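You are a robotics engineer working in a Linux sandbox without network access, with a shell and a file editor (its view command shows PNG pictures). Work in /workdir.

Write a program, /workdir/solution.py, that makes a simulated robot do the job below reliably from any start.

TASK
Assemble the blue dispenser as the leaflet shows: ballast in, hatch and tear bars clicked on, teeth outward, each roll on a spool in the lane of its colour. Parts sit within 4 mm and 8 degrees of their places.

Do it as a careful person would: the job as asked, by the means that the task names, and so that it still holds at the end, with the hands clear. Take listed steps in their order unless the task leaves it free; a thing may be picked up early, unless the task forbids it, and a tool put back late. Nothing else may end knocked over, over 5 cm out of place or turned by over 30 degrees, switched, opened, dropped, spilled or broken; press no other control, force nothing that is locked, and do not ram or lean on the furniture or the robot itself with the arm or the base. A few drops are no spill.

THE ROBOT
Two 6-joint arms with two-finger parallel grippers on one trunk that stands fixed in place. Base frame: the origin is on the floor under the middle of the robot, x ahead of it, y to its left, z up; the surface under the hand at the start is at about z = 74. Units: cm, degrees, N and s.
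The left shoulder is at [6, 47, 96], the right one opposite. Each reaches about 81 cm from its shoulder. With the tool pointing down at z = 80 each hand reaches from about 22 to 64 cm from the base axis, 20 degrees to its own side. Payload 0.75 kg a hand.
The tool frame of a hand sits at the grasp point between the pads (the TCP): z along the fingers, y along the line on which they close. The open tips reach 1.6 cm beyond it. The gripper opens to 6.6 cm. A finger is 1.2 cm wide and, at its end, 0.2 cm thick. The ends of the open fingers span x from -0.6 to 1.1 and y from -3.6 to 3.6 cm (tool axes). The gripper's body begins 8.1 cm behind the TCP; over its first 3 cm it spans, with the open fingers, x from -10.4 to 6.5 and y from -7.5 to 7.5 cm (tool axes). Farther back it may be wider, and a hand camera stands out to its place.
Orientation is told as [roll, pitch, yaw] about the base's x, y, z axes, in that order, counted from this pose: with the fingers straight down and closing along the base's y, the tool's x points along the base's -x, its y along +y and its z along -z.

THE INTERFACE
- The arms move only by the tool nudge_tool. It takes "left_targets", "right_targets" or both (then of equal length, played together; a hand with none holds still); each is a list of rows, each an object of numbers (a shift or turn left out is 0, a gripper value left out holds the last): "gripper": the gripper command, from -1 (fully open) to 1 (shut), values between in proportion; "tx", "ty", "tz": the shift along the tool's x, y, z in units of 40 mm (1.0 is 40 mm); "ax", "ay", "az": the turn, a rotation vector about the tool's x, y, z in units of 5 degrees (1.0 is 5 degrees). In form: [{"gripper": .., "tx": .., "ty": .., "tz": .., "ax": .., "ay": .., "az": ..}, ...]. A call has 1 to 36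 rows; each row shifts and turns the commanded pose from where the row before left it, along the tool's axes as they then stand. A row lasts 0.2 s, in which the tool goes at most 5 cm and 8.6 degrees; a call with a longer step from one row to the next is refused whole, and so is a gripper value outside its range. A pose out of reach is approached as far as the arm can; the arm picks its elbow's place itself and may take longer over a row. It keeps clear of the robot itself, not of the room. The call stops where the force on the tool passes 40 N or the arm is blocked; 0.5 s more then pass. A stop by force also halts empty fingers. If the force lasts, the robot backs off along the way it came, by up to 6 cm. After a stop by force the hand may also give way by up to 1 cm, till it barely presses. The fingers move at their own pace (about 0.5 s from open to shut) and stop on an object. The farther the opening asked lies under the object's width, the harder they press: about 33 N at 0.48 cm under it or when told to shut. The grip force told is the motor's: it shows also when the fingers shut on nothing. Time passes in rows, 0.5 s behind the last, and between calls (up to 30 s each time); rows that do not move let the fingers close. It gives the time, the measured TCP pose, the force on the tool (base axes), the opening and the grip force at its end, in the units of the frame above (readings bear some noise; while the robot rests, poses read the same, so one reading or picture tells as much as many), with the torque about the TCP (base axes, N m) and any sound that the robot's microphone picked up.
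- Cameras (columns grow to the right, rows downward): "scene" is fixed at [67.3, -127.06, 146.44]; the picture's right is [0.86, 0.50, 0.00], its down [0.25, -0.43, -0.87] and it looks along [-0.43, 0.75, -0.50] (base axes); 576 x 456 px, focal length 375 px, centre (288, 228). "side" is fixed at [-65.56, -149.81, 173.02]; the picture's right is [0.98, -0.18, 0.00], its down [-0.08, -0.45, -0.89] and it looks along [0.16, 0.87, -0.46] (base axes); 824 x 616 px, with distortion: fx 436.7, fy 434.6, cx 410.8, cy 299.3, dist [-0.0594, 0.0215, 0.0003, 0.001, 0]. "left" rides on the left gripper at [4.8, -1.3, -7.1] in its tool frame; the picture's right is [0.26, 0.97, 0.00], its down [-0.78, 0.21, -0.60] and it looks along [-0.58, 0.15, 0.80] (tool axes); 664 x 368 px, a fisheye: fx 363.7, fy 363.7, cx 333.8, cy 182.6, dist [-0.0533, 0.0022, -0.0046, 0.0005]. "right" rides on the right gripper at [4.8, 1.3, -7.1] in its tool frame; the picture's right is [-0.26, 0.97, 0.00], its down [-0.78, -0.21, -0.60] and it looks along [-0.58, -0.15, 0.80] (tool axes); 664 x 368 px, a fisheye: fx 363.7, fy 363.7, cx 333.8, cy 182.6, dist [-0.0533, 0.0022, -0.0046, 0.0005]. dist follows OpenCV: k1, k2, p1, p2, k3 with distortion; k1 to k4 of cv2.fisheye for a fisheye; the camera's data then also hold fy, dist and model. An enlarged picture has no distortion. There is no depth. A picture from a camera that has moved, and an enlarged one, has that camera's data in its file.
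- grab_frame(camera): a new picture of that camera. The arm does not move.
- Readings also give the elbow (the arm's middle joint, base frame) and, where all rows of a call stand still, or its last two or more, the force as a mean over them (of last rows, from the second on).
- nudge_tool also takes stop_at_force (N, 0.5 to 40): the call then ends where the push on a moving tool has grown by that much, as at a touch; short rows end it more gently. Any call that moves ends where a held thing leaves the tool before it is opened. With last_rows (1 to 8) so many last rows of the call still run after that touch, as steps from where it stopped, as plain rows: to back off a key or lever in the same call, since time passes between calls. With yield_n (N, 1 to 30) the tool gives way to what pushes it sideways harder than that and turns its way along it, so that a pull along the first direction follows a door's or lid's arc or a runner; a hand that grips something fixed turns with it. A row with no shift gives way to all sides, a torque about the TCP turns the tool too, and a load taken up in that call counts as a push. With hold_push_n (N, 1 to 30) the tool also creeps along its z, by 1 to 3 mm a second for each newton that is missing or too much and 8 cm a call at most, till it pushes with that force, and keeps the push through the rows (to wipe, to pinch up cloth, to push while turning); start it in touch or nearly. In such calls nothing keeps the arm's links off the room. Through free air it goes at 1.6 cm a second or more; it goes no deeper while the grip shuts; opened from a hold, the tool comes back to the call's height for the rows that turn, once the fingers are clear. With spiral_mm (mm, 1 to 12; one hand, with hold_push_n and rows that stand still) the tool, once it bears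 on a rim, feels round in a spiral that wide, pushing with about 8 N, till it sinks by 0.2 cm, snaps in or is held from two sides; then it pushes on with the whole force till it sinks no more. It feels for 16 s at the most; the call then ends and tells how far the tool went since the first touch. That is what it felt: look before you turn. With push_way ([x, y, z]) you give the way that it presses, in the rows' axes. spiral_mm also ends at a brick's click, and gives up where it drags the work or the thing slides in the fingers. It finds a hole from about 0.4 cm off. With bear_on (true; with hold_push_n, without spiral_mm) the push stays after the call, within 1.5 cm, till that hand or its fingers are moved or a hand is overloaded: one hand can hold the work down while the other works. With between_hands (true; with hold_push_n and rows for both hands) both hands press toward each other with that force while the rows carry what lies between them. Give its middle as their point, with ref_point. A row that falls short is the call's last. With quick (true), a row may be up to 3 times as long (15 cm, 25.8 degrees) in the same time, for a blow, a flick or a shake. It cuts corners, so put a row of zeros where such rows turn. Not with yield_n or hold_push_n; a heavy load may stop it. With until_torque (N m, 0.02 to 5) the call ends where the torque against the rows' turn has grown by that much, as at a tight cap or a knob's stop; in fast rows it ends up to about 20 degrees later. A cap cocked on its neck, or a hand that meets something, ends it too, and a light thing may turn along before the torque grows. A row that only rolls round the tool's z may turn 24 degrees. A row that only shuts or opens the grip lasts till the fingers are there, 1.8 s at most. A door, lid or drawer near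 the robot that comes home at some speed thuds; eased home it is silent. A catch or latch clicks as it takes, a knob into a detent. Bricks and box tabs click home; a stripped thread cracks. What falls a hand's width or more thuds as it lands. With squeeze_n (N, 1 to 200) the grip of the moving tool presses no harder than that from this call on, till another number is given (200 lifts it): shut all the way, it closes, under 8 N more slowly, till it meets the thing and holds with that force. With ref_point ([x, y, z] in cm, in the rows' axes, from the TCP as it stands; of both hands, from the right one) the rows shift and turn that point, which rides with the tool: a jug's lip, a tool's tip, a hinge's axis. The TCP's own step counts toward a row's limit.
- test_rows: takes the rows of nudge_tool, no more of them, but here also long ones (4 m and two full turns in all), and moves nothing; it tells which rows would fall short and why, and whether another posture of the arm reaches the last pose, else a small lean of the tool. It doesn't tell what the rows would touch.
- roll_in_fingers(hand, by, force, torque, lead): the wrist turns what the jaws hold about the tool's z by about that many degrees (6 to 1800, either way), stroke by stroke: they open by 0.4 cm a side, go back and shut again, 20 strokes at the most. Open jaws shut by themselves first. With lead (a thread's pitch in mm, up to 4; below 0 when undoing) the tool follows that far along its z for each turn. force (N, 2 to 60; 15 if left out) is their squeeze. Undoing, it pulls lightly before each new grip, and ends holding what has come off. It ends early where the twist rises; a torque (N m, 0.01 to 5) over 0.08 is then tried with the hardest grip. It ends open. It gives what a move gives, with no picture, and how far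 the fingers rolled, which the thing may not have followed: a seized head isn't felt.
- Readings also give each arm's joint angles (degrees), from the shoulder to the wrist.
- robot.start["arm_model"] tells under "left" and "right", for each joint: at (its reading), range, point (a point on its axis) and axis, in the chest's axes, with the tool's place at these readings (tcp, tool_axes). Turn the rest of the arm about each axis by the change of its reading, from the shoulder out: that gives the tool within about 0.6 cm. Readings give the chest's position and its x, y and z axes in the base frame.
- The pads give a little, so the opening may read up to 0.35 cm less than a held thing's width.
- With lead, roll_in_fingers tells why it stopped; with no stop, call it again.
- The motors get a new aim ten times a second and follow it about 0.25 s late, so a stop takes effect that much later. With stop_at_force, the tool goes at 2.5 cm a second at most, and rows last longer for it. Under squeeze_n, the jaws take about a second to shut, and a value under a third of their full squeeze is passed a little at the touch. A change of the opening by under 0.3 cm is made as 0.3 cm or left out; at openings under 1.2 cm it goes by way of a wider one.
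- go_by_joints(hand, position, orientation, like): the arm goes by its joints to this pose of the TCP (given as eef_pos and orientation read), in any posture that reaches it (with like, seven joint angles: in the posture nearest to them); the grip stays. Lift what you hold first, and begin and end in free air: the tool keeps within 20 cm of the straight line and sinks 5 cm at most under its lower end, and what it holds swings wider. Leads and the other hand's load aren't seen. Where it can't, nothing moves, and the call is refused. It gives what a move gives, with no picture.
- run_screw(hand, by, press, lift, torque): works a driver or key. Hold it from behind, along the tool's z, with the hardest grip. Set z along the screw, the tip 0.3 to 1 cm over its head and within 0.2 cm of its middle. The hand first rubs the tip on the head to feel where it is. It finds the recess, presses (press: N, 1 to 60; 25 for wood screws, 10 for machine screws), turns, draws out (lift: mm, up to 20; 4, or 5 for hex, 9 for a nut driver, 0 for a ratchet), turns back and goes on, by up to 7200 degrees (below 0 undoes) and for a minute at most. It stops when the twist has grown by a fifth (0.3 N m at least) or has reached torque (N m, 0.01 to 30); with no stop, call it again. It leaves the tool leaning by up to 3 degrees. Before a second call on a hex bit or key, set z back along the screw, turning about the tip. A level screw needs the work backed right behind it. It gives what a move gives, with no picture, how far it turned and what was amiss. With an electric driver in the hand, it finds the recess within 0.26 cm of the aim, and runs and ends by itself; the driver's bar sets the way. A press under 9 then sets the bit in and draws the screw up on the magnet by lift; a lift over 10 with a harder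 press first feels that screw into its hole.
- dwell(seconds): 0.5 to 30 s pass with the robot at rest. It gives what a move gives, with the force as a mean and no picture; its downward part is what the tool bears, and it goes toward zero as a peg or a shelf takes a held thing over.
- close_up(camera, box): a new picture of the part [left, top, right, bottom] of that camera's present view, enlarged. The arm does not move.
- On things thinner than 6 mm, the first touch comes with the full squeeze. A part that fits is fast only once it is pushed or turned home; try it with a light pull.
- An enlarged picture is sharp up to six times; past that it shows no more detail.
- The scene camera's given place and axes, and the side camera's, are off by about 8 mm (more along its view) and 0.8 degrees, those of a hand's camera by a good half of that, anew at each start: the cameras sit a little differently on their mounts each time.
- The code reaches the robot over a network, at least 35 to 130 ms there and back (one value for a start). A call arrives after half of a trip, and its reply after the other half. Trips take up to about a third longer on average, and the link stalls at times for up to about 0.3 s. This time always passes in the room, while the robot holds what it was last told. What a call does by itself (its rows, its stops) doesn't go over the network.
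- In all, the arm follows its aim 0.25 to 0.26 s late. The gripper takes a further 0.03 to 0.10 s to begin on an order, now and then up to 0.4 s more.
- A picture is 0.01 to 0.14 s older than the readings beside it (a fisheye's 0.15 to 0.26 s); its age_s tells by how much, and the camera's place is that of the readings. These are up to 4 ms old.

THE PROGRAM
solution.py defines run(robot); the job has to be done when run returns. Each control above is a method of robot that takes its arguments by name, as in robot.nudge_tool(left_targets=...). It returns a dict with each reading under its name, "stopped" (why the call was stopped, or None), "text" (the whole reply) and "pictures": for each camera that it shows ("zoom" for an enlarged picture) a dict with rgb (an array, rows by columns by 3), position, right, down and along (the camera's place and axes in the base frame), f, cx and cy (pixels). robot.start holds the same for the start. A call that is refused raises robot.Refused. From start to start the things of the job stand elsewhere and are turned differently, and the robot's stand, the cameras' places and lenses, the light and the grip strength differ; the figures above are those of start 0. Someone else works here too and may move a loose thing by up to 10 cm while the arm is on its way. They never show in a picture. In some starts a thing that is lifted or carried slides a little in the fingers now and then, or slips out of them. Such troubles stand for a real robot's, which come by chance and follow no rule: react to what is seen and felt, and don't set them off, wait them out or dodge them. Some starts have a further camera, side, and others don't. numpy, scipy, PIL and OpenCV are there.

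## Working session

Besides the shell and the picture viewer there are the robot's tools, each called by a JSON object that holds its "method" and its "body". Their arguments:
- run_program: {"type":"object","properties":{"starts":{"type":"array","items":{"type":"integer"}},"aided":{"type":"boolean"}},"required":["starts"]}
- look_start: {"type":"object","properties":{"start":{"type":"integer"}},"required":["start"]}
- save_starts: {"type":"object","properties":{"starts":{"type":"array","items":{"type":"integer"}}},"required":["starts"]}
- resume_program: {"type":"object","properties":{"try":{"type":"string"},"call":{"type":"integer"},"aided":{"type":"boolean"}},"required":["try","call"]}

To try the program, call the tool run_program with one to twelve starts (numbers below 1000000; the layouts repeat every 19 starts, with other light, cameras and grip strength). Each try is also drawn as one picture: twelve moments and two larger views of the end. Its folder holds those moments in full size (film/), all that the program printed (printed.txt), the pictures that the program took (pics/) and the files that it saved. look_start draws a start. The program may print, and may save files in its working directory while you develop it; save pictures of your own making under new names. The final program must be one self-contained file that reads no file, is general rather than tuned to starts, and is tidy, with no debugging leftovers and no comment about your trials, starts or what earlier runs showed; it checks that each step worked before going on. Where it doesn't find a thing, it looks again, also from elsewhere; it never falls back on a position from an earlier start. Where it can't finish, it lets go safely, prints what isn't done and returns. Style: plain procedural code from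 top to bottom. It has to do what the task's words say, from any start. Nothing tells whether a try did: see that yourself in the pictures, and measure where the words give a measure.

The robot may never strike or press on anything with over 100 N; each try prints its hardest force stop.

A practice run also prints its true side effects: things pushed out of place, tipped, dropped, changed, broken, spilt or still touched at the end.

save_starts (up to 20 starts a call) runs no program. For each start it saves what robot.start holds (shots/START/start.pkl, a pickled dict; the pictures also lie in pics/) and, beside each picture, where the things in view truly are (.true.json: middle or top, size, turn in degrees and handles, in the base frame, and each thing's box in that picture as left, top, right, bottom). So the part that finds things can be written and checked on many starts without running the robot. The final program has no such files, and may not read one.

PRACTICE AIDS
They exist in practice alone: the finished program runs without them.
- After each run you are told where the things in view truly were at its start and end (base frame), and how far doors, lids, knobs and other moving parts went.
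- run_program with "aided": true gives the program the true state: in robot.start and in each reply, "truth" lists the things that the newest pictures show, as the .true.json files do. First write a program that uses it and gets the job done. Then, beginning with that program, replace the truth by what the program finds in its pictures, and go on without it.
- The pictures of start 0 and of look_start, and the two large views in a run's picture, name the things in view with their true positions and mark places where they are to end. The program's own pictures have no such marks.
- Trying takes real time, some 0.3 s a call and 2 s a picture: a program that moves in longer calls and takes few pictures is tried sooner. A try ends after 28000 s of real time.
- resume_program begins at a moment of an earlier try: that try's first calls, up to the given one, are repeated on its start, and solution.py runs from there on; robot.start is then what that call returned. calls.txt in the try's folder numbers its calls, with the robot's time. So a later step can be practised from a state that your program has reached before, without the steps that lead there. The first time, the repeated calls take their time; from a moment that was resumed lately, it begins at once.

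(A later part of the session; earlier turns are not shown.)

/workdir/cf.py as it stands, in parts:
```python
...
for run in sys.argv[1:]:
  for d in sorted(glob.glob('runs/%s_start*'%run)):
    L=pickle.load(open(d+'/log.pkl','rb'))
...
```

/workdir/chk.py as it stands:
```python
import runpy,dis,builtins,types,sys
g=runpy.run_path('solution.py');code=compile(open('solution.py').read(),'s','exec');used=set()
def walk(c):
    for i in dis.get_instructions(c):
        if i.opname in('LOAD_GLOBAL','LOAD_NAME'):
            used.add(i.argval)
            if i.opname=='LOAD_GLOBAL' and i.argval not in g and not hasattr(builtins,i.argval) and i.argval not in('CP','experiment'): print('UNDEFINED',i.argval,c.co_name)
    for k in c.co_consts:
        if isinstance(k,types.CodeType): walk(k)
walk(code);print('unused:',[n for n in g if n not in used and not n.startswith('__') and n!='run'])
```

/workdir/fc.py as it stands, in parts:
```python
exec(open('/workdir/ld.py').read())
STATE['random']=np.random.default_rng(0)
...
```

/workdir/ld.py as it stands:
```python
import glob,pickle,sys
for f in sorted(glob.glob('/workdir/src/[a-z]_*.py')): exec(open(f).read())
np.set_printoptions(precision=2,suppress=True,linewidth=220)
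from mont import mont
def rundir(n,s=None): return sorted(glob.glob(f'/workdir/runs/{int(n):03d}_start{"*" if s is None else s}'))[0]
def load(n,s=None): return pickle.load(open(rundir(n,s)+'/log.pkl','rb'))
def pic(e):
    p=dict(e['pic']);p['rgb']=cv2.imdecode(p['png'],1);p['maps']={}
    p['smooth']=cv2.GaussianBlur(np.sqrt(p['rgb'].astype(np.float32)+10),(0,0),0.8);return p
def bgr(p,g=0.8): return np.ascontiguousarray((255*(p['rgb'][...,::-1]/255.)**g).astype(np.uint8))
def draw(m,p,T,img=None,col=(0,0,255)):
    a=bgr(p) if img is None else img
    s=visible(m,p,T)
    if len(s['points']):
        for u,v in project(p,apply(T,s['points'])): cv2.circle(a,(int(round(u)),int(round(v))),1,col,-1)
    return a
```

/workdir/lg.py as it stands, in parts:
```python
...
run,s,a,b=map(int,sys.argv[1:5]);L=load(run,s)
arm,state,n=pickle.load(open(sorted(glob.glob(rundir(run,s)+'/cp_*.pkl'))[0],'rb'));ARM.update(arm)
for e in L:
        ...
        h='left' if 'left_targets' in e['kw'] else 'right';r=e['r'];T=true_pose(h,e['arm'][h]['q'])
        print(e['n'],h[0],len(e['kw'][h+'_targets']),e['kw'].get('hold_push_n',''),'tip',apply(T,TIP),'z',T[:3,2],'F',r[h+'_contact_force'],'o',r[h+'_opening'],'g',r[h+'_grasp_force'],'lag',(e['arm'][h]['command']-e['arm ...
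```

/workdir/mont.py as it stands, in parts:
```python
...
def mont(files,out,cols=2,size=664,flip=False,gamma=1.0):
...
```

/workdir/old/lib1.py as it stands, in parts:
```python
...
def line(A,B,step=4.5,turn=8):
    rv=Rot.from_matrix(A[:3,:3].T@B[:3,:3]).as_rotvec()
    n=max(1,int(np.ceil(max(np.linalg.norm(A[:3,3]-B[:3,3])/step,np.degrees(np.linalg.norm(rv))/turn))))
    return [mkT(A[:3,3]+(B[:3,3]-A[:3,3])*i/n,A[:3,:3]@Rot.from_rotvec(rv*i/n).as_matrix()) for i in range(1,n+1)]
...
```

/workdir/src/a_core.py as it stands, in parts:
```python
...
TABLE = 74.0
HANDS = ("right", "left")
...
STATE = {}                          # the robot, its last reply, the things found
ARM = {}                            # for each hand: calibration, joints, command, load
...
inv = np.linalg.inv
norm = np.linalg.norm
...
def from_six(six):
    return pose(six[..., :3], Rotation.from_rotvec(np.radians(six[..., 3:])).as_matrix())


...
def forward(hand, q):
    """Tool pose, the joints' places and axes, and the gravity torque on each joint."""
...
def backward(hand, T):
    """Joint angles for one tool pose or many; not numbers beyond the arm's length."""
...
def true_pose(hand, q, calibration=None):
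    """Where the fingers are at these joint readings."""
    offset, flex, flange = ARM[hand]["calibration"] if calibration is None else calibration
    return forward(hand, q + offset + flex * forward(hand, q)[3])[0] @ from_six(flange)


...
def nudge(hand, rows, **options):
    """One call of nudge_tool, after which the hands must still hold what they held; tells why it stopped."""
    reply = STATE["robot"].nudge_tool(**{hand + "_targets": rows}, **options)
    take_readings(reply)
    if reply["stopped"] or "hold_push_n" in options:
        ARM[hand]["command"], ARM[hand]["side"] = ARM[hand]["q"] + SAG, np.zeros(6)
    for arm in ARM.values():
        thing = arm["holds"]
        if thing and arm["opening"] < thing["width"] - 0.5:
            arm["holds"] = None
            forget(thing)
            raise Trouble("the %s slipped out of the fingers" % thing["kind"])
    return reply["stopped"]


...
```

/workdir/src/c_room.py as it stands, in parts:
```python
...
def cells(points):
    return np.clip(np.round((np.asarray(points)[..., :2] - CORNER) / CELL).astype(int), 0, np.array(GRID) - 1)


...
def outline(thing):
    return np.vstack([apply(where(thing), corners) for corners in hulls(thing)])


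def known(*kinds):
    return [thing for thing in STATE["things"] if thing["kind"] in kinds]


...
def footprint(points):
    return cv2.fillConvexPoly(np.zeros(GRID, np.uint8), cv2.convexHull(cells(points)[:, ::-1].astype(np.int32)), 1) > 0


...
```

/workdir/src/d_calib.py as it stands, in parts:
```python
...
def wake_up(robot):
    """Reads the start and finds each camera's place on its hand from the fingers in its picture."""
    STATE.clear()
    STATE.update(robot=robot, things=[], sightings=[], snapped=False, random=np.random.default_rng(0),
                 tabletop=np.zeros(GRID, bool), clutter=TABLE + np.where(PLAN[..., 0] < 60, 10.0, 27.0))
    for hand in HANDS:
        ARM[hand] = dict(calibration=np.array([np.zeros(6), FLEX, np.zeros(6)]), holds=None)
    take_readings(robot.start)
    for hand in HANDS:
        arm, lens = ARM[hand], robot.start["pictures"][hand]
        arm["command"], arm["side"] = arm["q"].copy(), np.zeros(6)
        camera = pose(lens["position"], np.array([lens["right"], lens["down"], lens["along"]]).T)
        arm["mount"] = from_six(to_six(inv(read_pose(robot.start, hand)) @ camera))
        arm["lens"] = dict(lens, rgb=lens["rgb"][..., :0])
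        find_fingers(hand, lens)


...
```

```bash
cd /workdir && cat > cy.py <<'E'
exec(open('/workdir/ld.py').read())
ims=[];stats={}
for d in sorted(sum([glob.glob('runs/%s_start*'%r) for r in sys.argv[1:]],[])):
    L=pickle.load(open(d+'/log.pkl','rb'));cps=sorted(glob.glob(d+'/cp_*.pkl'));arm,st,_=pickle.load(open(cps[-1],'rb'));ARM.update(arm);STATE.update(st)
    body=footprint(outline(known('body')[0]));top=STATE['tabletop']
    im=np.dstack([top*70+body*120,top*70,top*70+(STATE['clutter']>TABLE)*60]).astype(np.uint8)[20:190,50:310];im=cv2.resize(im,None,fx=2,fy=2,interpolation=cv2.INTER_NEAREST)
    load_={};prev=None
    for e in L:
        if e['kind']=='pic':
            load_={h:(k,inv(e['tool'] if h==e['pic']['hand'] else e['other'])@T) for k,T,h in e['things'] if h};continue
        for h in HANDS:
            if h in load_ and h+'_targets' in e['kw'] and prev and 'hold_push_n' not in e['kw']:
                if e['r'][h+'_grasp_force']<5: load_.pop(h);continue
                k,ih=load_[h];T=forward(h,prev['arm'][h]['command'])[0];P=[]
                for r in e['kw'][h+'_targets']:
                    T=T@from_six(np.array([r.get(n,0) for n in('tx','ty','tz','ax','ay','az')])*[4,4,4,5,5,5]);q=backward(h,T)
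                    if not np.isnan(q).any(): P.append((true_pose(h,q)@ih)[:3,3])
                P=np.array(P)
                if len(P)<2 or norm(P[-1]-P[0])<5: continue
                for a,b in zip(P,P[1:]):
                    c=tuple(cells(b));l=norm(b-a);stats.setdefault(k,[]).append((l,b[2]-TABLE,not top[c],body[c]))
                    col={'spool':(0,255,255),'roll':(0,255,0),'reel':(255,0,255)}.get(k,(200,200,200))
                    cv2.line(im,*[tuple(((cells(p)-(20,50))*2)[::-1].tolist()) for p in(a,b)],col,1)
        prev=e
    cv2.putText(im,d[5:],(4,330),0,.6,(255,255,255),1);ims.append(im)
for k,v in stats.items():
    v=np.array(v,float);w=v[:,0];print(k,'len/run %.0f'%(w.sum()/len(ims)),'height %.1f off %.2f overbody %.2f'%tuple(w@v[:,1:]/w.sum()),'speed %.1f'%(5*w@w/w.sum()), 'h>15: %.2f'%(w@(v[:,1]>15)/w.sum()))
mont(ims[:12],'v/a.png',4,440)
E
python3 cy.py 033 034
```

```text
ballast len/run 51 height 13.3 off 0.00 overbody 0.46 speed 10.4 h>15: 0.39
hatch len/run 61 height 13.5 off 0.00 overbody 0.43 speed 11.0 h>15: 0.46
bar len/run 141 height 12.8 off 0.00 overbody 0.36 speed 10.3 h>15: 0.31
roll len/run 167 height 14.1 off 0.02 overbody 0.12 speed 11.5 h>15: 0.39
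reel len/run 268 height 20.3 off 0.02 overbody 0.41 speed 10.1 h>15: 0.85
spool len/run 39 height 12.6 off 0.06 overbody 0.07 speed 11.3 h>15: 0.31
```

View /workdir/v/a.png

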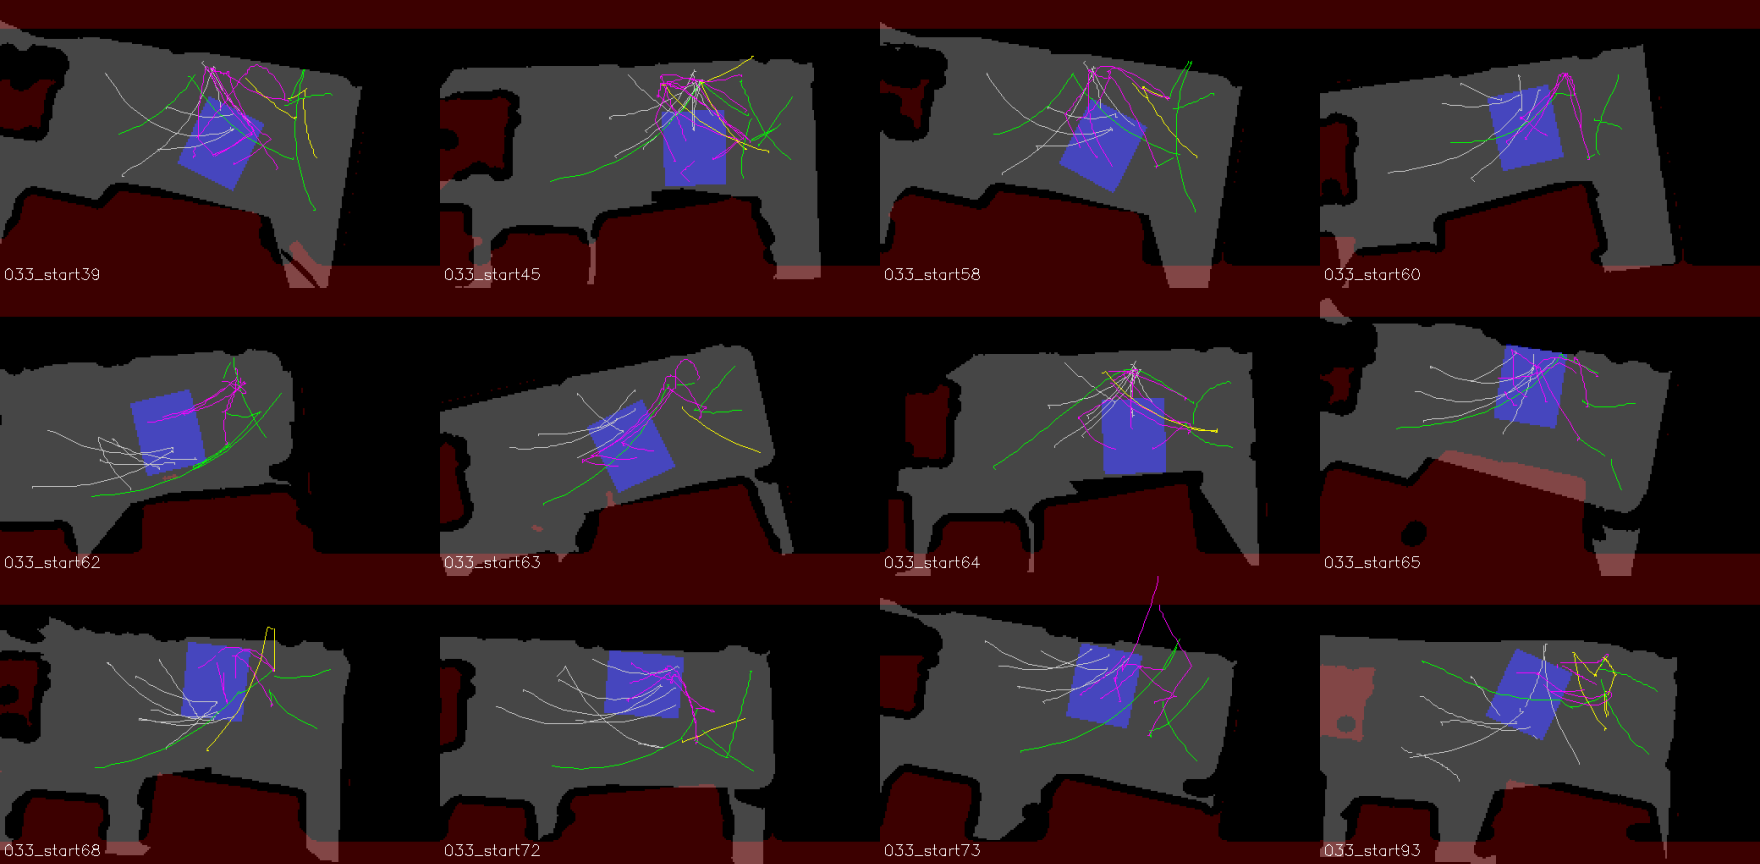

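```bash
cd /workdir && ls && wc -l src/*.py solution.py && diff solution.py old/solution_035.py && echo same && cat build.sh
```

```text
b0.txt
b1.txt
bi.py
build.sh
cf.py
chk.py
ck.py
cp.py
cy.py
dev.py
e.py
e1.txt
e2.txt
exp.py
fake.py
fc.py
fc0.pkl
fc1.pkl
inj.py
insp.pkl
lay.py
lay2.py
ld.py
lg.py
mkb.py
mkcp.py
mont.py
o1.txt
o2.txt
off1.py
off2.py
old
os.py
pfit.py
ph.py
pics
pv.py
pw.py
rl.py
runs
shots
solution.py
src
start0
sub.py
t.py
t3.py
t5.py
t6.py
t7.py
t8.py
t9.py
tc.py
tf.py
th.py
tr.sh
ts.py
ts2.py
ts3.py
ts4.py
ts5.py
v
x.py
x3.py
x4.py
x6.py
xa.py
   313 src/a_core.py
   341 src/b_edges.py
   161 src/c_room.py
   154 src/d_calib.py
   100 src/e_look.py
   274 src/f_survey.py
   269 src/g_plan.py
   312 src/h_handle.py
   230 src/i_job.py
  2154 solution.py
  4308 total
same
#!/bin/bash
# build.sh files... : sources + dev harness + experiment
cd /workdir; cat src/[a-z]_*.py "$@" > solution.py; python3 chk.py
```

```bash
cd /workdir && cat src/a_core.py src/c_room.py
```

```text
"""Assembles the three-lane tape dispenser with two arms and their hand cameras. Units: cm, degrees, N."""
import itertools

import cv2
import numpy as np
from scipy import ndimage
from scipy.optimize import least_squares
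from scipy.spatial import ConvexHull, cKDTree
from scipy.spatial.transform import Rotation

TABLE = 74.0
HANDS = ("right", "left")
OTHER = {"right": "left", "left": "right"}
DOWN = np.diag([-1.0, 1.0, -1.0])   # tool axes with the fingers straight down
OPEN = 6.6
TIP = np.array([0.33, 0.0, 1.5])    # middle between the fingertips, in the tool frame

STATE = {}                          # the robot, its last reply, the things found
ARM = {}                            # for each hand: calibration, joints, command, load


class Trouble(Exception):
    """A step that did not work."""


# ---------------------------------------------------------------- poses

inv = np.linalg.inv
norm = np.linalg.norm


def pose(place=(0, 0, 0), axes=np.eye(3)):
    T = np.zeros(np.broadcast_shapes(np.shape(place)[:-1], np.shape(axes)[:-2]) + (4, 4))
    T[..., :3, :3], T[..., :3, 3], T[..., 3, 3] = axes, place, 1
    return T


def turn(axis, degrees):
    c, s = np.cos(np.radians(degrees)), np.sin(np.radians(degrees))
    if axis == "x":
        return np.array([[1, 0, 0], [0, c, -s], [0, s, c]])
    if axis == "y":
        return np.array([[c, 0, s], [0, 1, 0], [-s, 0, c]])
    return np.array([[c, -s, 0], [s, c, 0], [0, 0, 1]])


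def apply(T, points):
    """Points, moved by one pose or by each of many."""
    return np.asarray(points, float) @ np.swapaxes(T[..., :3, :3], -1, -2) + (T[:, None, :3, 3] if T.ndim > 2 else T[:3, 3])


def from_six(six):
    return pose(six[..., :3], Rotation.from_rotvec(np.radians(six[..., 3:])).as_matrix())


def to_six(T):
    return np.r_[T[:3, 3], Rotation.from_matrix(T[:3, :3]).as_rotvec(degrees=True)]


def lifted(T, height):
    return pose((0, 0, height)) @ T


def turned(T, degrees):
    """The pose turned about the upright line through its own origin."""
    return pose(T[:3, 3], turn("z", degrees) @ T[:3, :3])


def heading(vector):
    return np.degrees(np.arctan2(vector[1], vector[0]))


def tipped(T):
    """How far a pose is from upright."""
    return np.degrees(np.arccos(np.clip(T[2, 2], -1, 1)))


def flat(x, y, yaw, z=TABLE):
    return pose((x, y, z), turn("z", yaw))


def slid(old, new):
    """The pose old, shifted and turned as far towards new as it can go without rising or tilting."""
    return pose(np.r_[new[:2, 3], old[2, 3]], turn("z", to_six(new @ inv(old))[5]) @ old[:3, :3])


def gap(A, B):
    """Distance and angle between two poses."""
    six = to_six(inv(A) @ B)
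    return norm(six[:3]), norm(six[3:])


def unlike(items, poses, distance, angle):
    """The items whose poses differ by that distance or angle from those of all items kept before them."""
    kept = []
    for item, T in zip(items, poses):
        if all(np.any(np.array(gap(T, other)) > (distance, angle)) for _, other in kept):
            kept.append((item, T))
    return [item for item, _ in kept]


def straight(A, B, step=1.0):
    six = to_six(inv(A) @ B)
    count = max(1, int(np.ceil(max(norm(six[:3]) / step, norm(six[3:]) / (2 * step)))))
    return [A @ from_six(six * i / count) for i in range(1, count + 1)]


# ---------------------------------------------------------------- the arms' kinematics

SHOULDER = {"left": np.array([6.0, 47.0, 96.0]), "right": np.array([6.0, -47.0, 96.0])}
AXES = "zyyzyz"
LINKS = np.array([[0, 0, 0], [5.955, 0, 30], [0, 0, 30], [0, 0, 0], [0, 0, 19.97], [0, 0, 0]])
LINK_MASS = np.array([0, 0.79, 0.32, 0.41, 0.115, 0.55])
LINK_MIDDLE = np.array([[0, 0, 0], [2, 0, 20], [0, 0, 10.5], [0, 0, -5], [0, 0, 4.7], [-1, 0, -8]])
JOINT_MIN = np.array([-100, -60, 24, -150, 12, -170])
JOINT_MAX = np.array([100, 70, 165, 150, 121, 170])


def forward(hand, q):
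    """Tool pose, the joints' places and axes, and the gravity torque on each joint."""
    R, p = np.eye(3), SHOULDER[hand]
    axes, places, middles = [], [], []
    for axis, angle, link, middle in zip(AXES, q, LINKS, LINK_MIDDLE):
        axes.append(R[:, "xyz".index(axis)])
        places.append(p)
        R = R @ turn(axis, angle)
        middles.append(p + R @ middle)
        p = p + R @ link
    axes, places = np.array(axes), np.array(places)
    mass = np.cumsum(LINK_MASS[::-1])[::-1, None]
    lever = np.cumsum((np.array(middles) * LINK_MASS[:, None])[::-1], axis=0)[::-1] - places * mass
    return pose(p, R), places, axes, 0.0981 * (axes[:, 1] * lever[:, 0] - axes[:, 0] * lever[:, 1])


def backward(hand, T):
    """Joint angles for one tool pose or many; not numbers beyond the arm's length."""
    x, y, z = np.moveaxis(T[..., :3, 3] - LINKS[4, 2] * T[..., :3, 2] - SHOULDER[hand], -1, 0)
    out, upper, fore = np.hypot(x, y), norm(LINKS[1]), LINKS[2, 2]
    cosine = (out ** 2 + z ** 2 - upper ** 2 - fore ** 2) / (2 * upper * fore)
    bend, crank = np.arccos(np.where(np.abs(cosine) < 1, cosine, np.nan)), np.arctan2(LINKS[1, 0], LINKS[1, 2])
    swing, pitch = np.arctan2(y, x), np.arctan2(out, z) - np.arctan2(fore * np.sin(bend), upper + fore * cosine) + bend
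    ahead, left, up = np.moveaxis(T[..., :3, :3], (-2, -1), (0, 1))
    radial, across = np.cos(swing) * ahead + np.sin(swing) * left, np.cos(swing) * left - np.sin(swing) * ahead
    under, along = np.cos(pitch) * radial - np.sin(pitch) * up, np.sin(pitch) * radial + np.cos(pitch) * up
    wrist = np.arctan2(across[2], under[2]), np.arccos(np.clip(along[2], -1, 1)), np.arctan2(along[1], -along[0])
    return np.degrees(np.stack([swing, pitch - bend - crank, bend + crank, *wrist], axis=-1))


def true_pose(hand, q, calibration=None):
    """Where the fingers are at these joint readings."""
    offset, flex, flange = ARM[hand]["calibration"] if calibration is None else calibration
    return forward(hand, q + offset + flex * forward(hand, q)[3])[0] @ from_six(flange)


def joints_for(hand, T):
    """The joint readings that bring the fingers to T."""
    offset, flex, flange = ARM[hand]["calibration"]
    q = backward(hand, T @ inv(from_six(flange))) - offset
    q = q - flex * forward(hand, q)[3]
    if not np.all((q > JOINT_MIN) & (q < JOINT_MAX)):
        raise Trouble("a pose is out of the %s arm's reach" % hand)
    return q


def strain(hand, T):
    """How awkward each of these tool poses is for the arm; infinite out of reach."""
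    q = backward(hand, T) - ARM[hand]["calibration"][0]
    beyond = np.maximum((-80, -40, 55, 0, 36, -110) - q, q - (80, 50, 140, 0, 106, 110)).clip(0)
    cost = np.sum((beyond / (10, 10, 14, 90, 11, 40)) ** 2, axis=-1)
    return np.where(np.all((q > JOINT_MIN + 4) & (q < JOINT_MAX - 4), axis=-1), cost, np.inf)


def tool(hand):
    return true_pose(hand, ARM[hand]["q"])


def read_pose(reply, hand):
    axes = Rotation.from_euler("xyz", reply[hand + "_orientation"], degrees=True).as_matrix() @ DOWN
    return pose(reply[hand + "_eef_pos"], axes)


def take_readings(reply):
    heard = reply.get("text", "").partition("heard:")[2].partition("\n")[0]
    if "snap" in heard or "pop" in heard:
        STATE["snapped"] = heard.rfind("snap") > heard.rfind("pop")
    for hand in HANDS:
        q = backward(hand, read_pose(reply, hand))
        if not np.isnan(q).any():
            ARM[hand]["q"] = q
        ARM[hand]["opening"] = reply[hand + "_opening"]


def where(thing):
    return tool(thing["hand"]) @ thing["in_hand"] if thing.get("hand") else thing["T"]


def forget(thing):
    STATE["things"] = [other for other in STATE["things"] if other is not thing]
    STATE["lost at"] = where(thing)[:2, 3]


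def nudge(hand, rows, **options):
    """One call of nudge_tool, after which the hands must still hold what they held; tells why it stopped."""
    reply = STATE["robot"].nudge_tool(**{hand + "_targets": rows}, **options)
    take_readings(reply)
    if reply["stopped"] or "hold_push_n" in options:
        ARM[hand]["command"], ARM[hand]["side"] = ARM[hand]["q"] + SAG, np.zeros(6)
    for arm in ARM.values():
        thing = arm["holds"]
        if thing and arm["opening"] < thing["width"] - 0.5:
            arm["holds"] = None
            forget(thing)
            raise Trouble("the %s slipped out of the fingers" % thing["kind"])
    return reply["stopped"]


# ---------------------------------------------------------------- motion against the joints' friction

SLACK = np.array([0.33, 2.4, 0.75, 0.5, 0.8, 0.5])        # dead band of each joint
SAG = np.array([0.0, -0.6, 0.28, 0.0, -0.2, -0.05])       # middle of that band
STICK = np.array([0.06, 0.04, 0.1, 0.2, 0.12, 0.3])       # steps too small to be worth a joint's jump
BACK = np.array([0.8, 3.2, 1.4, 1.2, 1.6, 1.2])           # enough to get each joint moving the other way
STIFFNESS = np.array([34, 94, 280, 18, 14, 10])           # N m per radian


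def send(hand, commands, opening=None, **options):
    """Plays commanded joint angles as rows of nudge_tool; returns why it stopped, or None."""
    arm = ARM[hand]
    rows, T = [], forward(hand, arm["command"])[0]
    for command in commands:
        for target in straight(T, forward(hand, command)[0], 4.2):
            six = to_six(inv(T) @ target) / [4, 4, 4, 5, 5, 5]
            rows.append(dict(zip(("tx", "ty", "tz", "ax", "ay", "az"), six.tolist())))
            T = target
    if opening is not None:
        rows[0]["gripper"] = float(np.clip(1 - opening / 3.3, -1, 1))
    arm["command"] = commands[-1]
    for first in range(0, len(rows), 35):
        stopped = nudge(hand, rows[first:first + 35] + [{}], **options)
        if stopped:
            return stopped
    return None


def follow(hand, path, opening=None, **options):
    """Moves through joint readings, crossing each joint's dead band where it turns back."""
    arm = ARM[hand]
    reached, lag, side = arm["q"].copy(), arm["command"] - arm["q"], arm["side"].copy()
    commands = []
    for q in path:
        moves = np.abs(q - reached) > STICK
        new_side = np.where(moves, np.sign(q - reached), side)
        lag = lag + (new_side - side) * SLACK / 2
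        reached, side = np.where(moves, q, reached), new_side
        commands.append(reached + lag)
    arm["side"] = side
    return send(hand, commands, opening, **options)


def settle(hand, T, within=0.06, tries=10, point=TIP, way=(0, 0, -1)):
    """Backs off and comes in again along way until a point of the tool is that near; returns its miss."""
    arm = ARM[hand]
    goal, behind = joints_for(hand, T), joints_for(hand, pose(-0.5 * np.array(way)) @ T)
    side = np.where((np.abs(goal - behind) > 0.05) | (arm["side"] == 0), np.copysign(1, goal - behind), arm["side"])
    for attempt in range(tries + 1):
        miss = apply(T, point) - apply(tool(hand), point)
        across = norm(miss - way * np.array(miss @ way))
        left = max(across, abs(miss @ way) / 2.5, gap(tool(hand), T)[1] / 12)
        if left < within * (1 + attempt / tries) or attempt == tries:
            return left
        aim = arm["command"] + (side - arm["side"]) * SLACK / 2 + (goal - arm["q"]) * (1 if attempt < 2 else 0.55)
        arm["side"] = side
        if send(hand, [aim - side * BACK * share for share in (1, 1, 0.5, 0.25, 0)]):
            return left


def slide(hand, T, opening=None, step=1.0, **options):
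    """Moves the fingers along a straight line."""
    return follow(hand, [joints_for(hand, P) for P in straight(tool(hand), T, step)], opening, **options)


def joint_line(hand, a, b, step=3.0):
    distance, angle = gap(forward(hand, a)[0], forward(hand, b)[0])
    count = 1 + int(max(distance / step, angle / (2 * step), np.abs(b - a).max() / (2 * step)))
    return [a + (b - a) * i / count for i in range(1, count + 1)]


def grip(hand, opening, **options):
    send(hand, [ARM[hand]["command"]] * 4, opening, **options)
    return ARM[hand]["opening"]


def wiggle(hand, radius):
    """Circles the hand's aim twice on the level, as far out as radius, and back to the middle."""
    T = forward(hand, ARM[hand]["command"])[0]
    shifts = [turn("z", 45 * i) @ (radius * min(1, i / 5, (18 - i) / 3), 0, 0) for i in range(1, 19)]
    send(hand, backward(hand, pose(shifts) @ T))


def press(hand, force, rows):
    """Lets the hand sink straight down until it bears with that force."""
    here, below = (forward(hand, joints_for(hand, lifted(tool(hand), height)))[0] for height in (0, -0.3))
    way = (inv(here) @ below)[:3, 3]
    nudge(hand, [{}] * rows, hold_push_n=force, push_way=(way / norm(way)).tolist())


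def bear_down(hand, force):
    """Presses on what the fingers already touch, aiming aside so that the soft joints push straight down."""
    T, places, axes, _ = forward(hand, ARM[hand]["q"] + ARM[hand]["calibration"][0])
    levers = np.cross(axes, apply(T, TIP) - places)
    way = -levers.T @ (levers[:, 2] / STIFFNESS)
    way /= norm(way)
    nudge(hand, [{}] * 12, hold_push_n=float(np.clip(-force * way[2], 1, 30)), push_way=(way @ T[:3, :3]).tolist())

# ---------------------------------------------------------------- what stands on the table, and ways round it

CELL, CORNER, GRID = 0.5, np.array([0.0, -95.0]), (230, 360)
PLAN = CORNER + CELL * np.moveaxis(np.indices(GRID), 0, -1)     # the place of each cell
BULK = {"body": [(8.9, -10.75, -2.3, 3.8), (7.5, -10.75, -8.0, 8.2), (8.9, -2.4, -0.7, 6.8), (8.9, -0.7, 9.0, 9.2),
                 (8.9, 9.0, 10.75, 7.4)],
        "ballast": [(4.9, -1.4, 1.4, 2.1)], "hatch": [(5.4, -1.9, 1.9, 1.8)], "bar": [(1.7, -1.0, 1.0, 1.1)],
        "board": [(3.6, -14.0, 14.0, 1.2)]}
ROUND = {"roll": (5.4, 1.5), "spool": (3.75, 1.5), "reel": (5.4, 1.5)}


def lattice(x0, x1, y0, y1, z0, z1, step=2.0):
    sides = [np.linspace(a, b, 1 + int(np.ceil((b - a) / step))) for a, b in ((x0, x1), (y0, y1), (z0, z1))]
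    return [p for p in itertools.product(*sides) if any(v in (side[0], side[-1]) for v, side in zip(p, sides))]


GRIPPER = np.array(lattice(-2.2, 2.4, -7.2, 7.2, -10.2, -7.8) + lattice(3.5, 6.4, -2.6, 2.6, -9.2, -6.6)
                   + lattice(-10.5, -5, -2.2, 2.2, -13.3, -8.9) + lattice(-2.6, 2.6, -2.4, 2.4, -21, -11, 2.6))


def cells(points):
    return np.clip(np.round((np.asarray(points)[..., :2] - CORNER) / CELL).astype(int), 0, np.array(GRID) - 1)


def hulls(thing):
    """Corner points of the blocks that a thing fills, in its own frame."""
    if thing["kind"] in ROUND:
        drums = [ROUND[thing["kind"]]] + [(0.4, 2.2)] * (thing["kind"] != "roll")
        return [circle(radius, -half, 16) + circle(radius, half, 16) for radius, half in drums]
    return [box(-half, half, y0, y1, 0, top) for half, y0, y1, top in BULK[thing["kind"]]]


def outline(thing):
    return np.vstack([apply(where(thing), corners) for corners in hulls(thing)])


def known(*kinds):
    return [thing for thing in STATE["things"] if thing["kind"] in kinds]


def held():
    return [thing for thing in STATE["things"] if thing.get("hand")]


def standing(*without):
    """The things that no hand holds, but for these."""
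    return [thing for thing in STATE["things"] if not thing.get("hand") and not any(thing is other for other in without)]


def footprint(points):
    return cv2.fillConvexPoly(np.zeros(GRID, np.uint8), cv2.convexHull(cells(points)[:, ::-1].astype(np.int32)), 1) > 0


def covered(things):
    return np.any([footprint(outline(thing)) for thing in things], axis=0)


def widened(image, margin):
    size = 2 * int(round(margin / CELL)) + 1
    return cv2.dilate(image.astype(np.float32), cv2.getStructuringElement(cv2.MORPH_ELLIPSE, (size, size))).astype(image.dtype)


def heights(margin, things=None):
    """How high the room is filled over each cell of the table, widened by a margin."""
    result = STATE["clutter"]
    for thing in standing() if things is None else things:
        for corners in hulls(thing):
            points = apply(thing["T"], corners)
            result = np.maximum(result, footprint(points) * points[:, 2].max())
    return widened(result, margin)


def hand_points(opening, load=None):
    """Points over the gripper, the fingers and a held thing, in the tool frame."""
    corners = np.array(fingers(opening, 1.0)).reshape(2, 2, 4, 3)
    rims = np.concatenate([corners, (corners[:, :, [0, 1]] + corners[:, :, [2, 3]]) / 2], axis=2)
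    points = [GRIPPER] + [(rims[:, 0] + back * (rims[:, 1] - rims[:, 0])).reshape(-1, 3)
                          for back in (0, 0.4, 0.8, 1.3, 1.9, 2.6, 3.4, 4.2, 5, 6, 7, 8)]
    if load is not None:
        points += [apply(load["in_hand"], corners) for corners in hulls(load)]
    return np.vstack(points)


def arm_points(hand, q, points):
    """The hand's points in the room, and those of the forearm's underside."""
    offset = ARM[hand]["calibration"][0]
    T, places = forward(hand, q + offset)[:2]
    forearm = np.linspace(places[2], places[4], 8)
    return np.vstack([apply(T, points), forearm - (0, 0, 4), forearm + (0, 0, 2)])


def headroom(points, ground):
    return (points[:, 2] - ground[tuple(cells(points).T)]).min()


def route(hand, start, goal, opening):
    """Joint readings from start to goal that keep clear of the room and the other arm, or None."""
    own = hand_points(opening, ARM[hand]["holds"])
    other = ARM[OTHER[hand]]
    neighbour = cKDTree(arm_points(OTHER[hand], other["q"], hand_points(other["opening"], other["holds"])))
    ground = heights(2.0)

    def room(q):
        points = arm_points(hand, q, own)
        return min(headroom(points, ground), neighbour.query(points, distance_upper_bound=9)[0].min() - 2)

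    def rising(q):
        """The way straight up from q until the hand is over everything near it."""
        T, path = true_pose(hand, q), [q]
        while headroom(arm_points(hand, path[-1], own), ground) < 2.5 and len(path) < 12 \
                and strain(hand, lifted(T, len(path))) < np.inf:
            path.append(joints_for(hand, lifted(T, len(path))))
        return path

    def raised(q, height):
        T = true_pose(hand, q)
        inward = np.r_[(SHOULDER[hand] - T[:3, 3])[:2], 0]
        options = [pose(inward / norm(inward) * pull + (0, 0, height)) @ T for pull in (0, 1, 2, 3.5, 6, 9)]
        return next((joints_for(hand, option) for option in options if strain(hand, option) < np.inf), q)

    leaving, arriving = rising(start), rising(goal)[::-1]
    start, goal = leaving[-1], arriving[0]
    first, last = room(start) - 0.3, room(goal) - 0.3
    ways = [[]] + [[raised(start, up), raised(goal, over)] for up, over in ((3, 3), (7, 7), (12, 4), (4, 12), (13, 13), (19, 19))]
    for lean, height in itertools.product(((0, 80), (-20, 95), (10, 60)), (6, 12)):
        ways.append([raised(start, height)] + [np.r_[q[0], lean, q[3], 90, q[5]] for q in (start, goal)] + [raised(goal, height)])
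    for aside in STATE["random"].normal(size=(150, 2, 6)) * np.linspace(6, 24, 150)[:, None, None]:
        ways.append(list((aside + (start, goal)).clip(JOINT_MIN + 8, JOINT_MAX - 8)))
    best = (-1.5, None)
    for way in ways:
        stops = [start] + way + [goal]
        path = [q for a, b in zip(stops, stops[1:]) for q in joint_line(hand, a, b)]
        spares = (room(q) - min(3.5, first + np.abs(q - start).max() / 8, last + np.abs(q - goal).max() / 8) for q in path)
        spares = list(itertools.takewhile(lambda spare: spare > best[0] + 0.3, spares))
        if len(spares) == len(path):
            best = (min(spares), leaving[1:] + path + arriving)
        if best[0] > -0.4:
            break
    return best[1]


def travel(hand, T, opening=None):
    """Brings the fingers to T through free air."""
    arm, goal = ARM[hand], joints_for(hand, T)
    for _ in range(3):
        path = route(hand, arm["q"], goal, max(arm["opening"], opening or 0))
        if path is None:
            raise Trouble("there is no free way for the %s arm" % hand)
        far = np.abs(path[-1] - path[max(0, len(path) - 5)]) > 1
        if not follow(hand, path, opening):
            arm["command"] = np.where(far, arm["q"] + SAG + arm["side"] * SLACK / 2, arm["command"])
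            return
    raise Trouble("the %s arm is held up on its way" % hand)


def park(hand):
    T = pose((29, np.sign(SHOULDER[hand][1]) * 42, 98), DOWN)
    if gap(tool(hand), T)[0] > 5:
        travel(hand, T)
```

```bash
cd /workdir && cat src/h_handle.py
```

```text
# ---------------------------------------------------------------- taking, passing and putting down

def seize(thing, hand, hold, T, distance):
    """Comes in from that distance and shuts the fingers on a thing seen at T."""
    way = -T[:3, :3] @ hold["out"]
    slide(hand, T @ backed(hold, distance))
    settle(hand, T @ backed(hold, distance), 0.11, way=way)
    slide(hand, T @ backed(hold, 0.6))
    for _ in range(2):
        if (apply(T @ hold["G"], TIP) - apply(tool(hand), TIP)) @ way > 0.15:
            slide(hand, T @ hold["G"])
    width = grip(hand, 0, squeeze_n=200)
    if abs(width - hold["width"]) > 0.5:
        grip(hand, hold["opening"])
        slide(hand, T @ backed(hold, distance + 2))
        if not thing.get("hand"):
            forget(thing)
        raise Trouble("the fingers missed the %s" % thing["kind"])
    thing.update(hand=hand, hold=hold, in_hand=inv(tool(hand)) @ T, width=min(width, hold["width"]), fallen=False)
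    ARM[hand]["holds"], ARM[OTHER[hand]]["holds"] = thing, None


def take(thing, pick):
    """Picks a thing up, unless a last look shows it to lie otherwise than the pick assumed."""
    _, hand, hold, index = pick
    thing["T"] = expected = alike(thing["kind"], thing["T"])[index]
    park(OTHER[hand])
    travel(hand, expected @ backed(hold, 3.2), hold["opening"])
    T = see_standing(thing, close_view(hand, outline(thing)))
    if np.all(np.array(gap(expected, T)) < (0.8, 8)):
        seize(thing, hand, hold, T, 2)
        slide(hand, lifted(T @ hold["G"], 4))
        see_held(thing)


def let_go(thing, extra):
    """Opens the fingers by so much and lifts them clear; returns the hand."""
    hand = thing["hand"]
    thing["T"], thing["hand"], ARM[hand]["holds"] = where(thing), None, None
    for _ in range(3):
        if grip(hand, min(OPEN, thing["hold"]["width"] + extra)) > thing["width"] + extra / 2:
            break
    slide(hand, lifted(tool(hand), 4))
    return hand


def put_down(thing, spot):
    hand = thing["hand"]
    park(OTHER[hand])
    travel(hand, lifted(spot @ inv(thing["in_hand"]), 3))
    see_held(thing)
    slide(hand, lifted(spot @ inv(thing["in_hand"]), 0.8))
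    press(hand, 3, 10)
    if where(thing)[2, 3] > spot[2, 3] + 1.0:
        raise Trouble("something is in the way of the %s" % thing["kind"])
    press(hand, 1, 6)
    let_go(thing, 1.6)
    thing["T"] = slid(spot, thing["T"])


def pass_over(thing, T, spin, hold):
    """The other hand takes the thing over in the air, at T."""
    giver, taker, given = thing["hand"], OTHER[thing["hand"]], thing["hold"]
    park(taker)
    travel(giver, T @ inv(thing["in_hand"]))
    see_held(thing)
    travel(taker, where(thing) @ spin @ backed(hold, 5), hold["opening"])
    picture = close_view(taker, outline(thing))
    picture["screens"].append((inv(tool(giver)) @ picture["camera"], finger_planes(ARM[giver]["opening"])))
    quality, T = best_fit(refine(held_shape(thing), where(thing), picture, np.repeat((size, 4 * size), 3)) for size in (0.4, 0.7))
    if quality < SURE - 0.1:
        raise Trouble("the %s hand cannot make out the %s" % (taker, thing["kind"]))
    away = pose(6 * where(thing)[:3, :3] @ given["out"])
    seize(thing, taker, hold, T @ spin, 3)
    grip(giver, given["opening"])
    slide(giver, away @ tool(giver))
    see_held(thing)
    park(giver)


def bring(thing, goals, extra):
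    """Gets a thing into a grasp that can set it in one of the goals; returns the index of that goal."""
    for other in held():
        if other is not thing:
            set_aside(other)
    for _ in range(12):
        cost, pick, action, detail = plan(thing, goals, extra)
        hindrance = in_the_way(thing, goals, extra, cost) if cost > LAST_RESORT and not thing.get("hand") else None
        if hindrance:
            move_away(hindrance, thing)
        elif cost == np.inf:
            break
        elif not thing.get("hand"):
            take(thing, pick)
        elif action == "put down":
            put_down(thing, detail)
        elif action == "pass":
            pass_over(thing, *detail)
        else:
            return detail
    if thing.get("hand"):
        set_aside(thing)
    raise Trouble("the %s could not be brought to its place" % thing["kind"])


def move_away(thing, other):
    """Puts a thing down on a free part of the table, well away from where it is and from another."""
    spots, tight = free_spots(thing)
    usable = (tight < np.inf) & (norm((spots - other["T"])[..., :2, 3], axis=-1) > 20) \
        & (norm((spots - where(thing))[..., :2, 3], axis=-1) > 10)
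    costs = 5 * tight + norm(spots[..., :2, 3] - (42, where(thing)[1, 3]), axis=-1)
    spots = spots[usable][np.argsort(costs[usable])[:200]]
    put_down(thing, spots[bring(thing, spots, 1.6)])


def in_the_way(thing, goals, extra, cost):
    """A loose part without which a thing could be brought to its goals at much less cost, or None."""
    everything = STATE["things"]
    for other in sorted(standing(thing), key=lambda other: gap(other["T"], thing["T"])[0]):
        if other["kind"] in PINCHES and "seat" not in other:
            STATE["things"] = standing(other)
            eased = plan(thing, goals, extra)[0]
            STATE["things"] = everything
            if eased < cost - 50:
                return other
    return None


def set_aside(thing):
    """Lowers a held thing on to a free part of the table, however it lies in the fingers, and lets go."""
    hand, lean = thing["hand"], thing["in_hand"][:3, :3].T if thing["in_hand"][2, 2] < -0.6 else DOWN
    room = ndimage.distance_transform_edt(STATE["tabletop"] & (heights(0) <= TABLE))[::2, ::2] * CELL
    places = np.c_[PLAN[::2, ::2][room > 2], np.full(np.sum(room > 2), TABLE + 2)]
    turns = np.array([pose(axes=turn("z", yaw) @ lean) for yaw in range(0, 360, 30)])
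    poses = pose(places)[:, None] @ turns @ pose(-thing["in_hand"][:3, 3])
    costs = effort(hand, poses, 12) - 3 * room[room > 2].clip(0, 10)[:, None]
    park(OTHER[hand])
    travel(hand, lifted(poses[np.unravel_index(costs.argmin(), costs.shape)], 12))
    for force, rows in ((3, 30), (3, 20), (1, 6)):
        press(hand, force, rows)
    let_go(thing, 2.0)
    forget(thing)


# ---------------------------------------------------------------- setting a held thing into its seat

WIGGLES = (0.35, 0.55)


def miss(thing, seat):
    """How far a thing is beside and above a seat, and how far it is turned from it."""
    T = where(thing)
    angle = np.degrees(np.arccos(min(1, abs(T[:3, 2] @ seat[:3, 2])))) if thing["kind"] in ROUND else gap(T, seat)[1]
    return norm((T - seat)[:2, 3]), (T - seat)[2, 3], angle


def seat_view(hand, thing, place):
    return close_view(hand, np.vstack([outline(thing), place[:3, 3] + box(-4, 4, -4, 4, -1, 1)]))


def see_seat(thing, base, seat):
    """Measures a held thing and the base that it goes on in one picture; returns the seat's pose in the room."""
    picture = seat_view(thing["hand"], thing, base["T"] @ seat)
    see_held(thing, picture)
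    return see_standing(base, picture) @ seat


def hover(thing, place, height):
    hand, P = thing["hand"], place @ inv(thing["in_hand"])
    slide(hand, lifted(P, height + 0.5))
    slide(hand, lifted(P, height))
    settle(hand, lifted(P, height), point=thing["in_hand"][:3, 3])


def surround(base, seat):
    """Points along the edges of a base round a seat, in the room."""
    edges = MODELS[base["kind"]]["points"]
    edges = edges[(norm(edges[:, :2] - seat[:2, 3], axis=1) < (6 if base["kind"] == "body" else 3.55)) & (edges[:, 2] > 1)]
    return np.vstack([apply(base["T"], edges[::1 + len(edges) // 50]) + shift for shift in circle(0.8, 0, 4)])


def shares_in_view(thing, poses, points):
    """For each pose of the tool, the share of these points that its camera would see past the held thing."""
    arm = ARM[thing["hand"]]
    lens = dict(arm["lens"], screens=[(arm["mount"], finger_planes(thing["width"])),
                                      (inv(thing["in_hand"]) @ arm["mount"], MODELS[thing["kind"]]["planes"])])
    return in_sight(lens, apply(inv(poses @ arm["mount"]), points).reshape(-1, 3)).reshape(len(poses), -1).mean(1)


def peek(thing, base, seat, height):
    """Looks past a held thing at a seat that it is going to hide, and comes over it; returns its pose in the room."""
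    hand, points = thing["hand"], surround(base, seat)
    offers = np.array([(*shift, lean) for radius in range(0, 13, 2) for up in (0, 2, 5) for lean in (0, 20, -20, 40, -40)
                       for shift in circle(radius, up, min(12, 1 + 3 * radius))])
    over = lifted(base["T"] @ seat @ inv(thing["in_hand"]), height + 2)
    poses = np.array([pose(offer[:3]) @ over @ pose(axes=turn("y", offer[3])) for offer in offers])
    own, ground = hand_points(thing["width"], thing), heights(1.5)
    too_low = [headroom(apply(T, own), ground) < 1 for T in poses]
    costs = norm(offers / (50, 50, 50, 120), axis=1) + strain(hand, poses) / 80 + too_low
    park(OTHER[hand])
    travel(hand, poses[np.argmax(shares_in_view(thing, poses, points).clip(0, 0.85) - costs)])
    place = see_standing(base, close_view(hand, np.vstack([points, (base["T"] @ seat)[:3, 3] + box(-5, 5, -5, 5, -2, 1)]))) @ seat
    travel(hand, lifted(place @ inv(thing["in_hand"]), height + 2))
    see_held(thing)
    return place


def line_up(thing, base, seat, height):
    """Holds a thing that high over its seat on a base, as seen from the hand; returns the seat's pose in the room."""
    hand, over = thing["hand"], lifted(base["T"] @ seat @ inv(thing["in_hand"]), height)
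    if shares_in_view(thing, np.array([over, lifted(over, 2)]), surround(base, seat)).min() < 0.06:
        place = peek(thing, base, seat, height)
        hover(thing, place, height)
        return place
    park(OTHER[hand])
    travel(hand, lifted(over, 2))
    place = see_seat(thing, base, seat)
    for attempt in range(4):
        hover(thing, place, height)
        place = see_seat(thing, base, seat)
        beside, above, angle = miss(thing, place)
        if abs(above - height) < 0.4 and max(beside / 0.05, angle / 0.8) < 1.5 + attempt / 2:
            break
    return place


def dip(thing, place, height, wiggles=WIGGLES):
    """Goes on straight down until a thing is that high over its place, wiggling it where it is caught on a rim."""
    slide(thing["hand"], lifted(tool(thing["hand"]), height - miss(thing, place)[1]), step=0.25)
    for radius in wiggles:
        if miss(thing, place)[1] > height + 0.35:
            wiggle(thing["hand"], radius)
    return miss(thing, place)[1]


def sink(thing, place, mouth, depth, forces, wiggles=WIGGLES):
    """Lowers a thing into a mouth that high over its place, then with growing force until it is no more than
    depth above the place; tells whether it is."""
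    for force in forces:
        dip(thing, place, min(mouth, miss(thing, place)[1] - 0.6), wiggles)
        press(thing["hand"], force, 8 + int(3 * max(0, miss(thing, place)[1])))
        if miss(thing, place)[1] < depth:
            press(thing["hand"], 1, 8)
            return True
    return False


def snap_in(hand):
    """Presses harder and harder on what is under the fingers until it is heard to snap in."""
    press(hand, 4, 6)
    for force in (20, 27, 32):
        if not STATE["snapped"]:
            bear_down(hand, force)
    bear_down(hand, 6)


def click(thing, place):
    """Sets a held thing on its place, aiming against the hand's drift if it lands beside it, and presses it on;
    tells whether it got there."""
    STATE["snapped"], aim = False, place
    for _ in range(3):
        dip(thing, aim, -0.05, WIGGLES[:1])
        if max(miss(thing, place)[:2]) < 0.44:
            snap_in(thing["hand"])
            if not STATE["snapped"]:
                see_held(thing)
            return STATE["snapped"] or np.all(np.abs(miss(thing, place)) < (0.35, 0.38, 12))
        aim = pose((place - where(thing))[:3, 3].clip(-0.25, 0.25) * (0.5, 0.5, 0)) @ aim
        hover(thing, aim, 0.9)
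    return False


def poke(point):
    """Brings the shut fingertips of one hand down on a point; returns the hand."""
    options = options_for(pokes(), pose([point + (0, 0, 0.3)]), standing())
    if not options:
        raise Trouble("no finger reaches a thing that has to be pushed")
    _, hand, hold, _ = options[0]
    park(OTHER[hand])
    travel(hand, pose(point) @ backed(hold, 2.5), 0)
    slide(hand, pose(point) @ backed(hold, 1))
    settle(hand, pose(point) @ backed(hold, 1), 0.15)
    slide(hand, pose(point) @ hold["G"], step=0.25)
    return hand


def misfit(thing, place, picture):
    """How badly a picture agrees with a thing at its place, in shares of what is allowed; infinite if it shows no such thing.
    The distance from the camera is the least sure, and counts half."""
    quality, T = best_fit(refine(thing["kind"], guess, among_others(picture, thing), UNSETTLED) for guess in (place, thing["T"]))
    if quality < SURE - 0.1:
        return np.inf
    thing["T"], shift, ray = T, (T - place)[:3, 3], (place - picture["camera"])[:3, 3]
    return max(norm(shift - ray * (shift @ ray) / (2 * ray @ ray)) / 0.35, miss(thing, place)[2] / 5, (1 - quality) / 0.38)


def confirm(hand, thing, seat):
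    """Looks whether a thing that was let go sits in its seat in the body, in doubt once more from elsewhere."""
    body = known("body")[0]
    picture = seat_view(hand, thing, body["T"] @ seat)
    quality, T = refine("body", body["T"], among_others(picture, body), ON_TOP)
    if quality >= SURE and misfit(thing, T @ seat, picture) < 1:
        return move(body, T)
    picture = look_at(thing["T"][:3, 3], 11, 25)
    share = misfit(thing, see_standing(body, picture) @ seat, picture)
    if share == np.inf:
        forget(thing)
    if share > 1.15:
        thing["fallen"] = True
        raise Trouble("the %s does not sit right" % thing["kind"])
```

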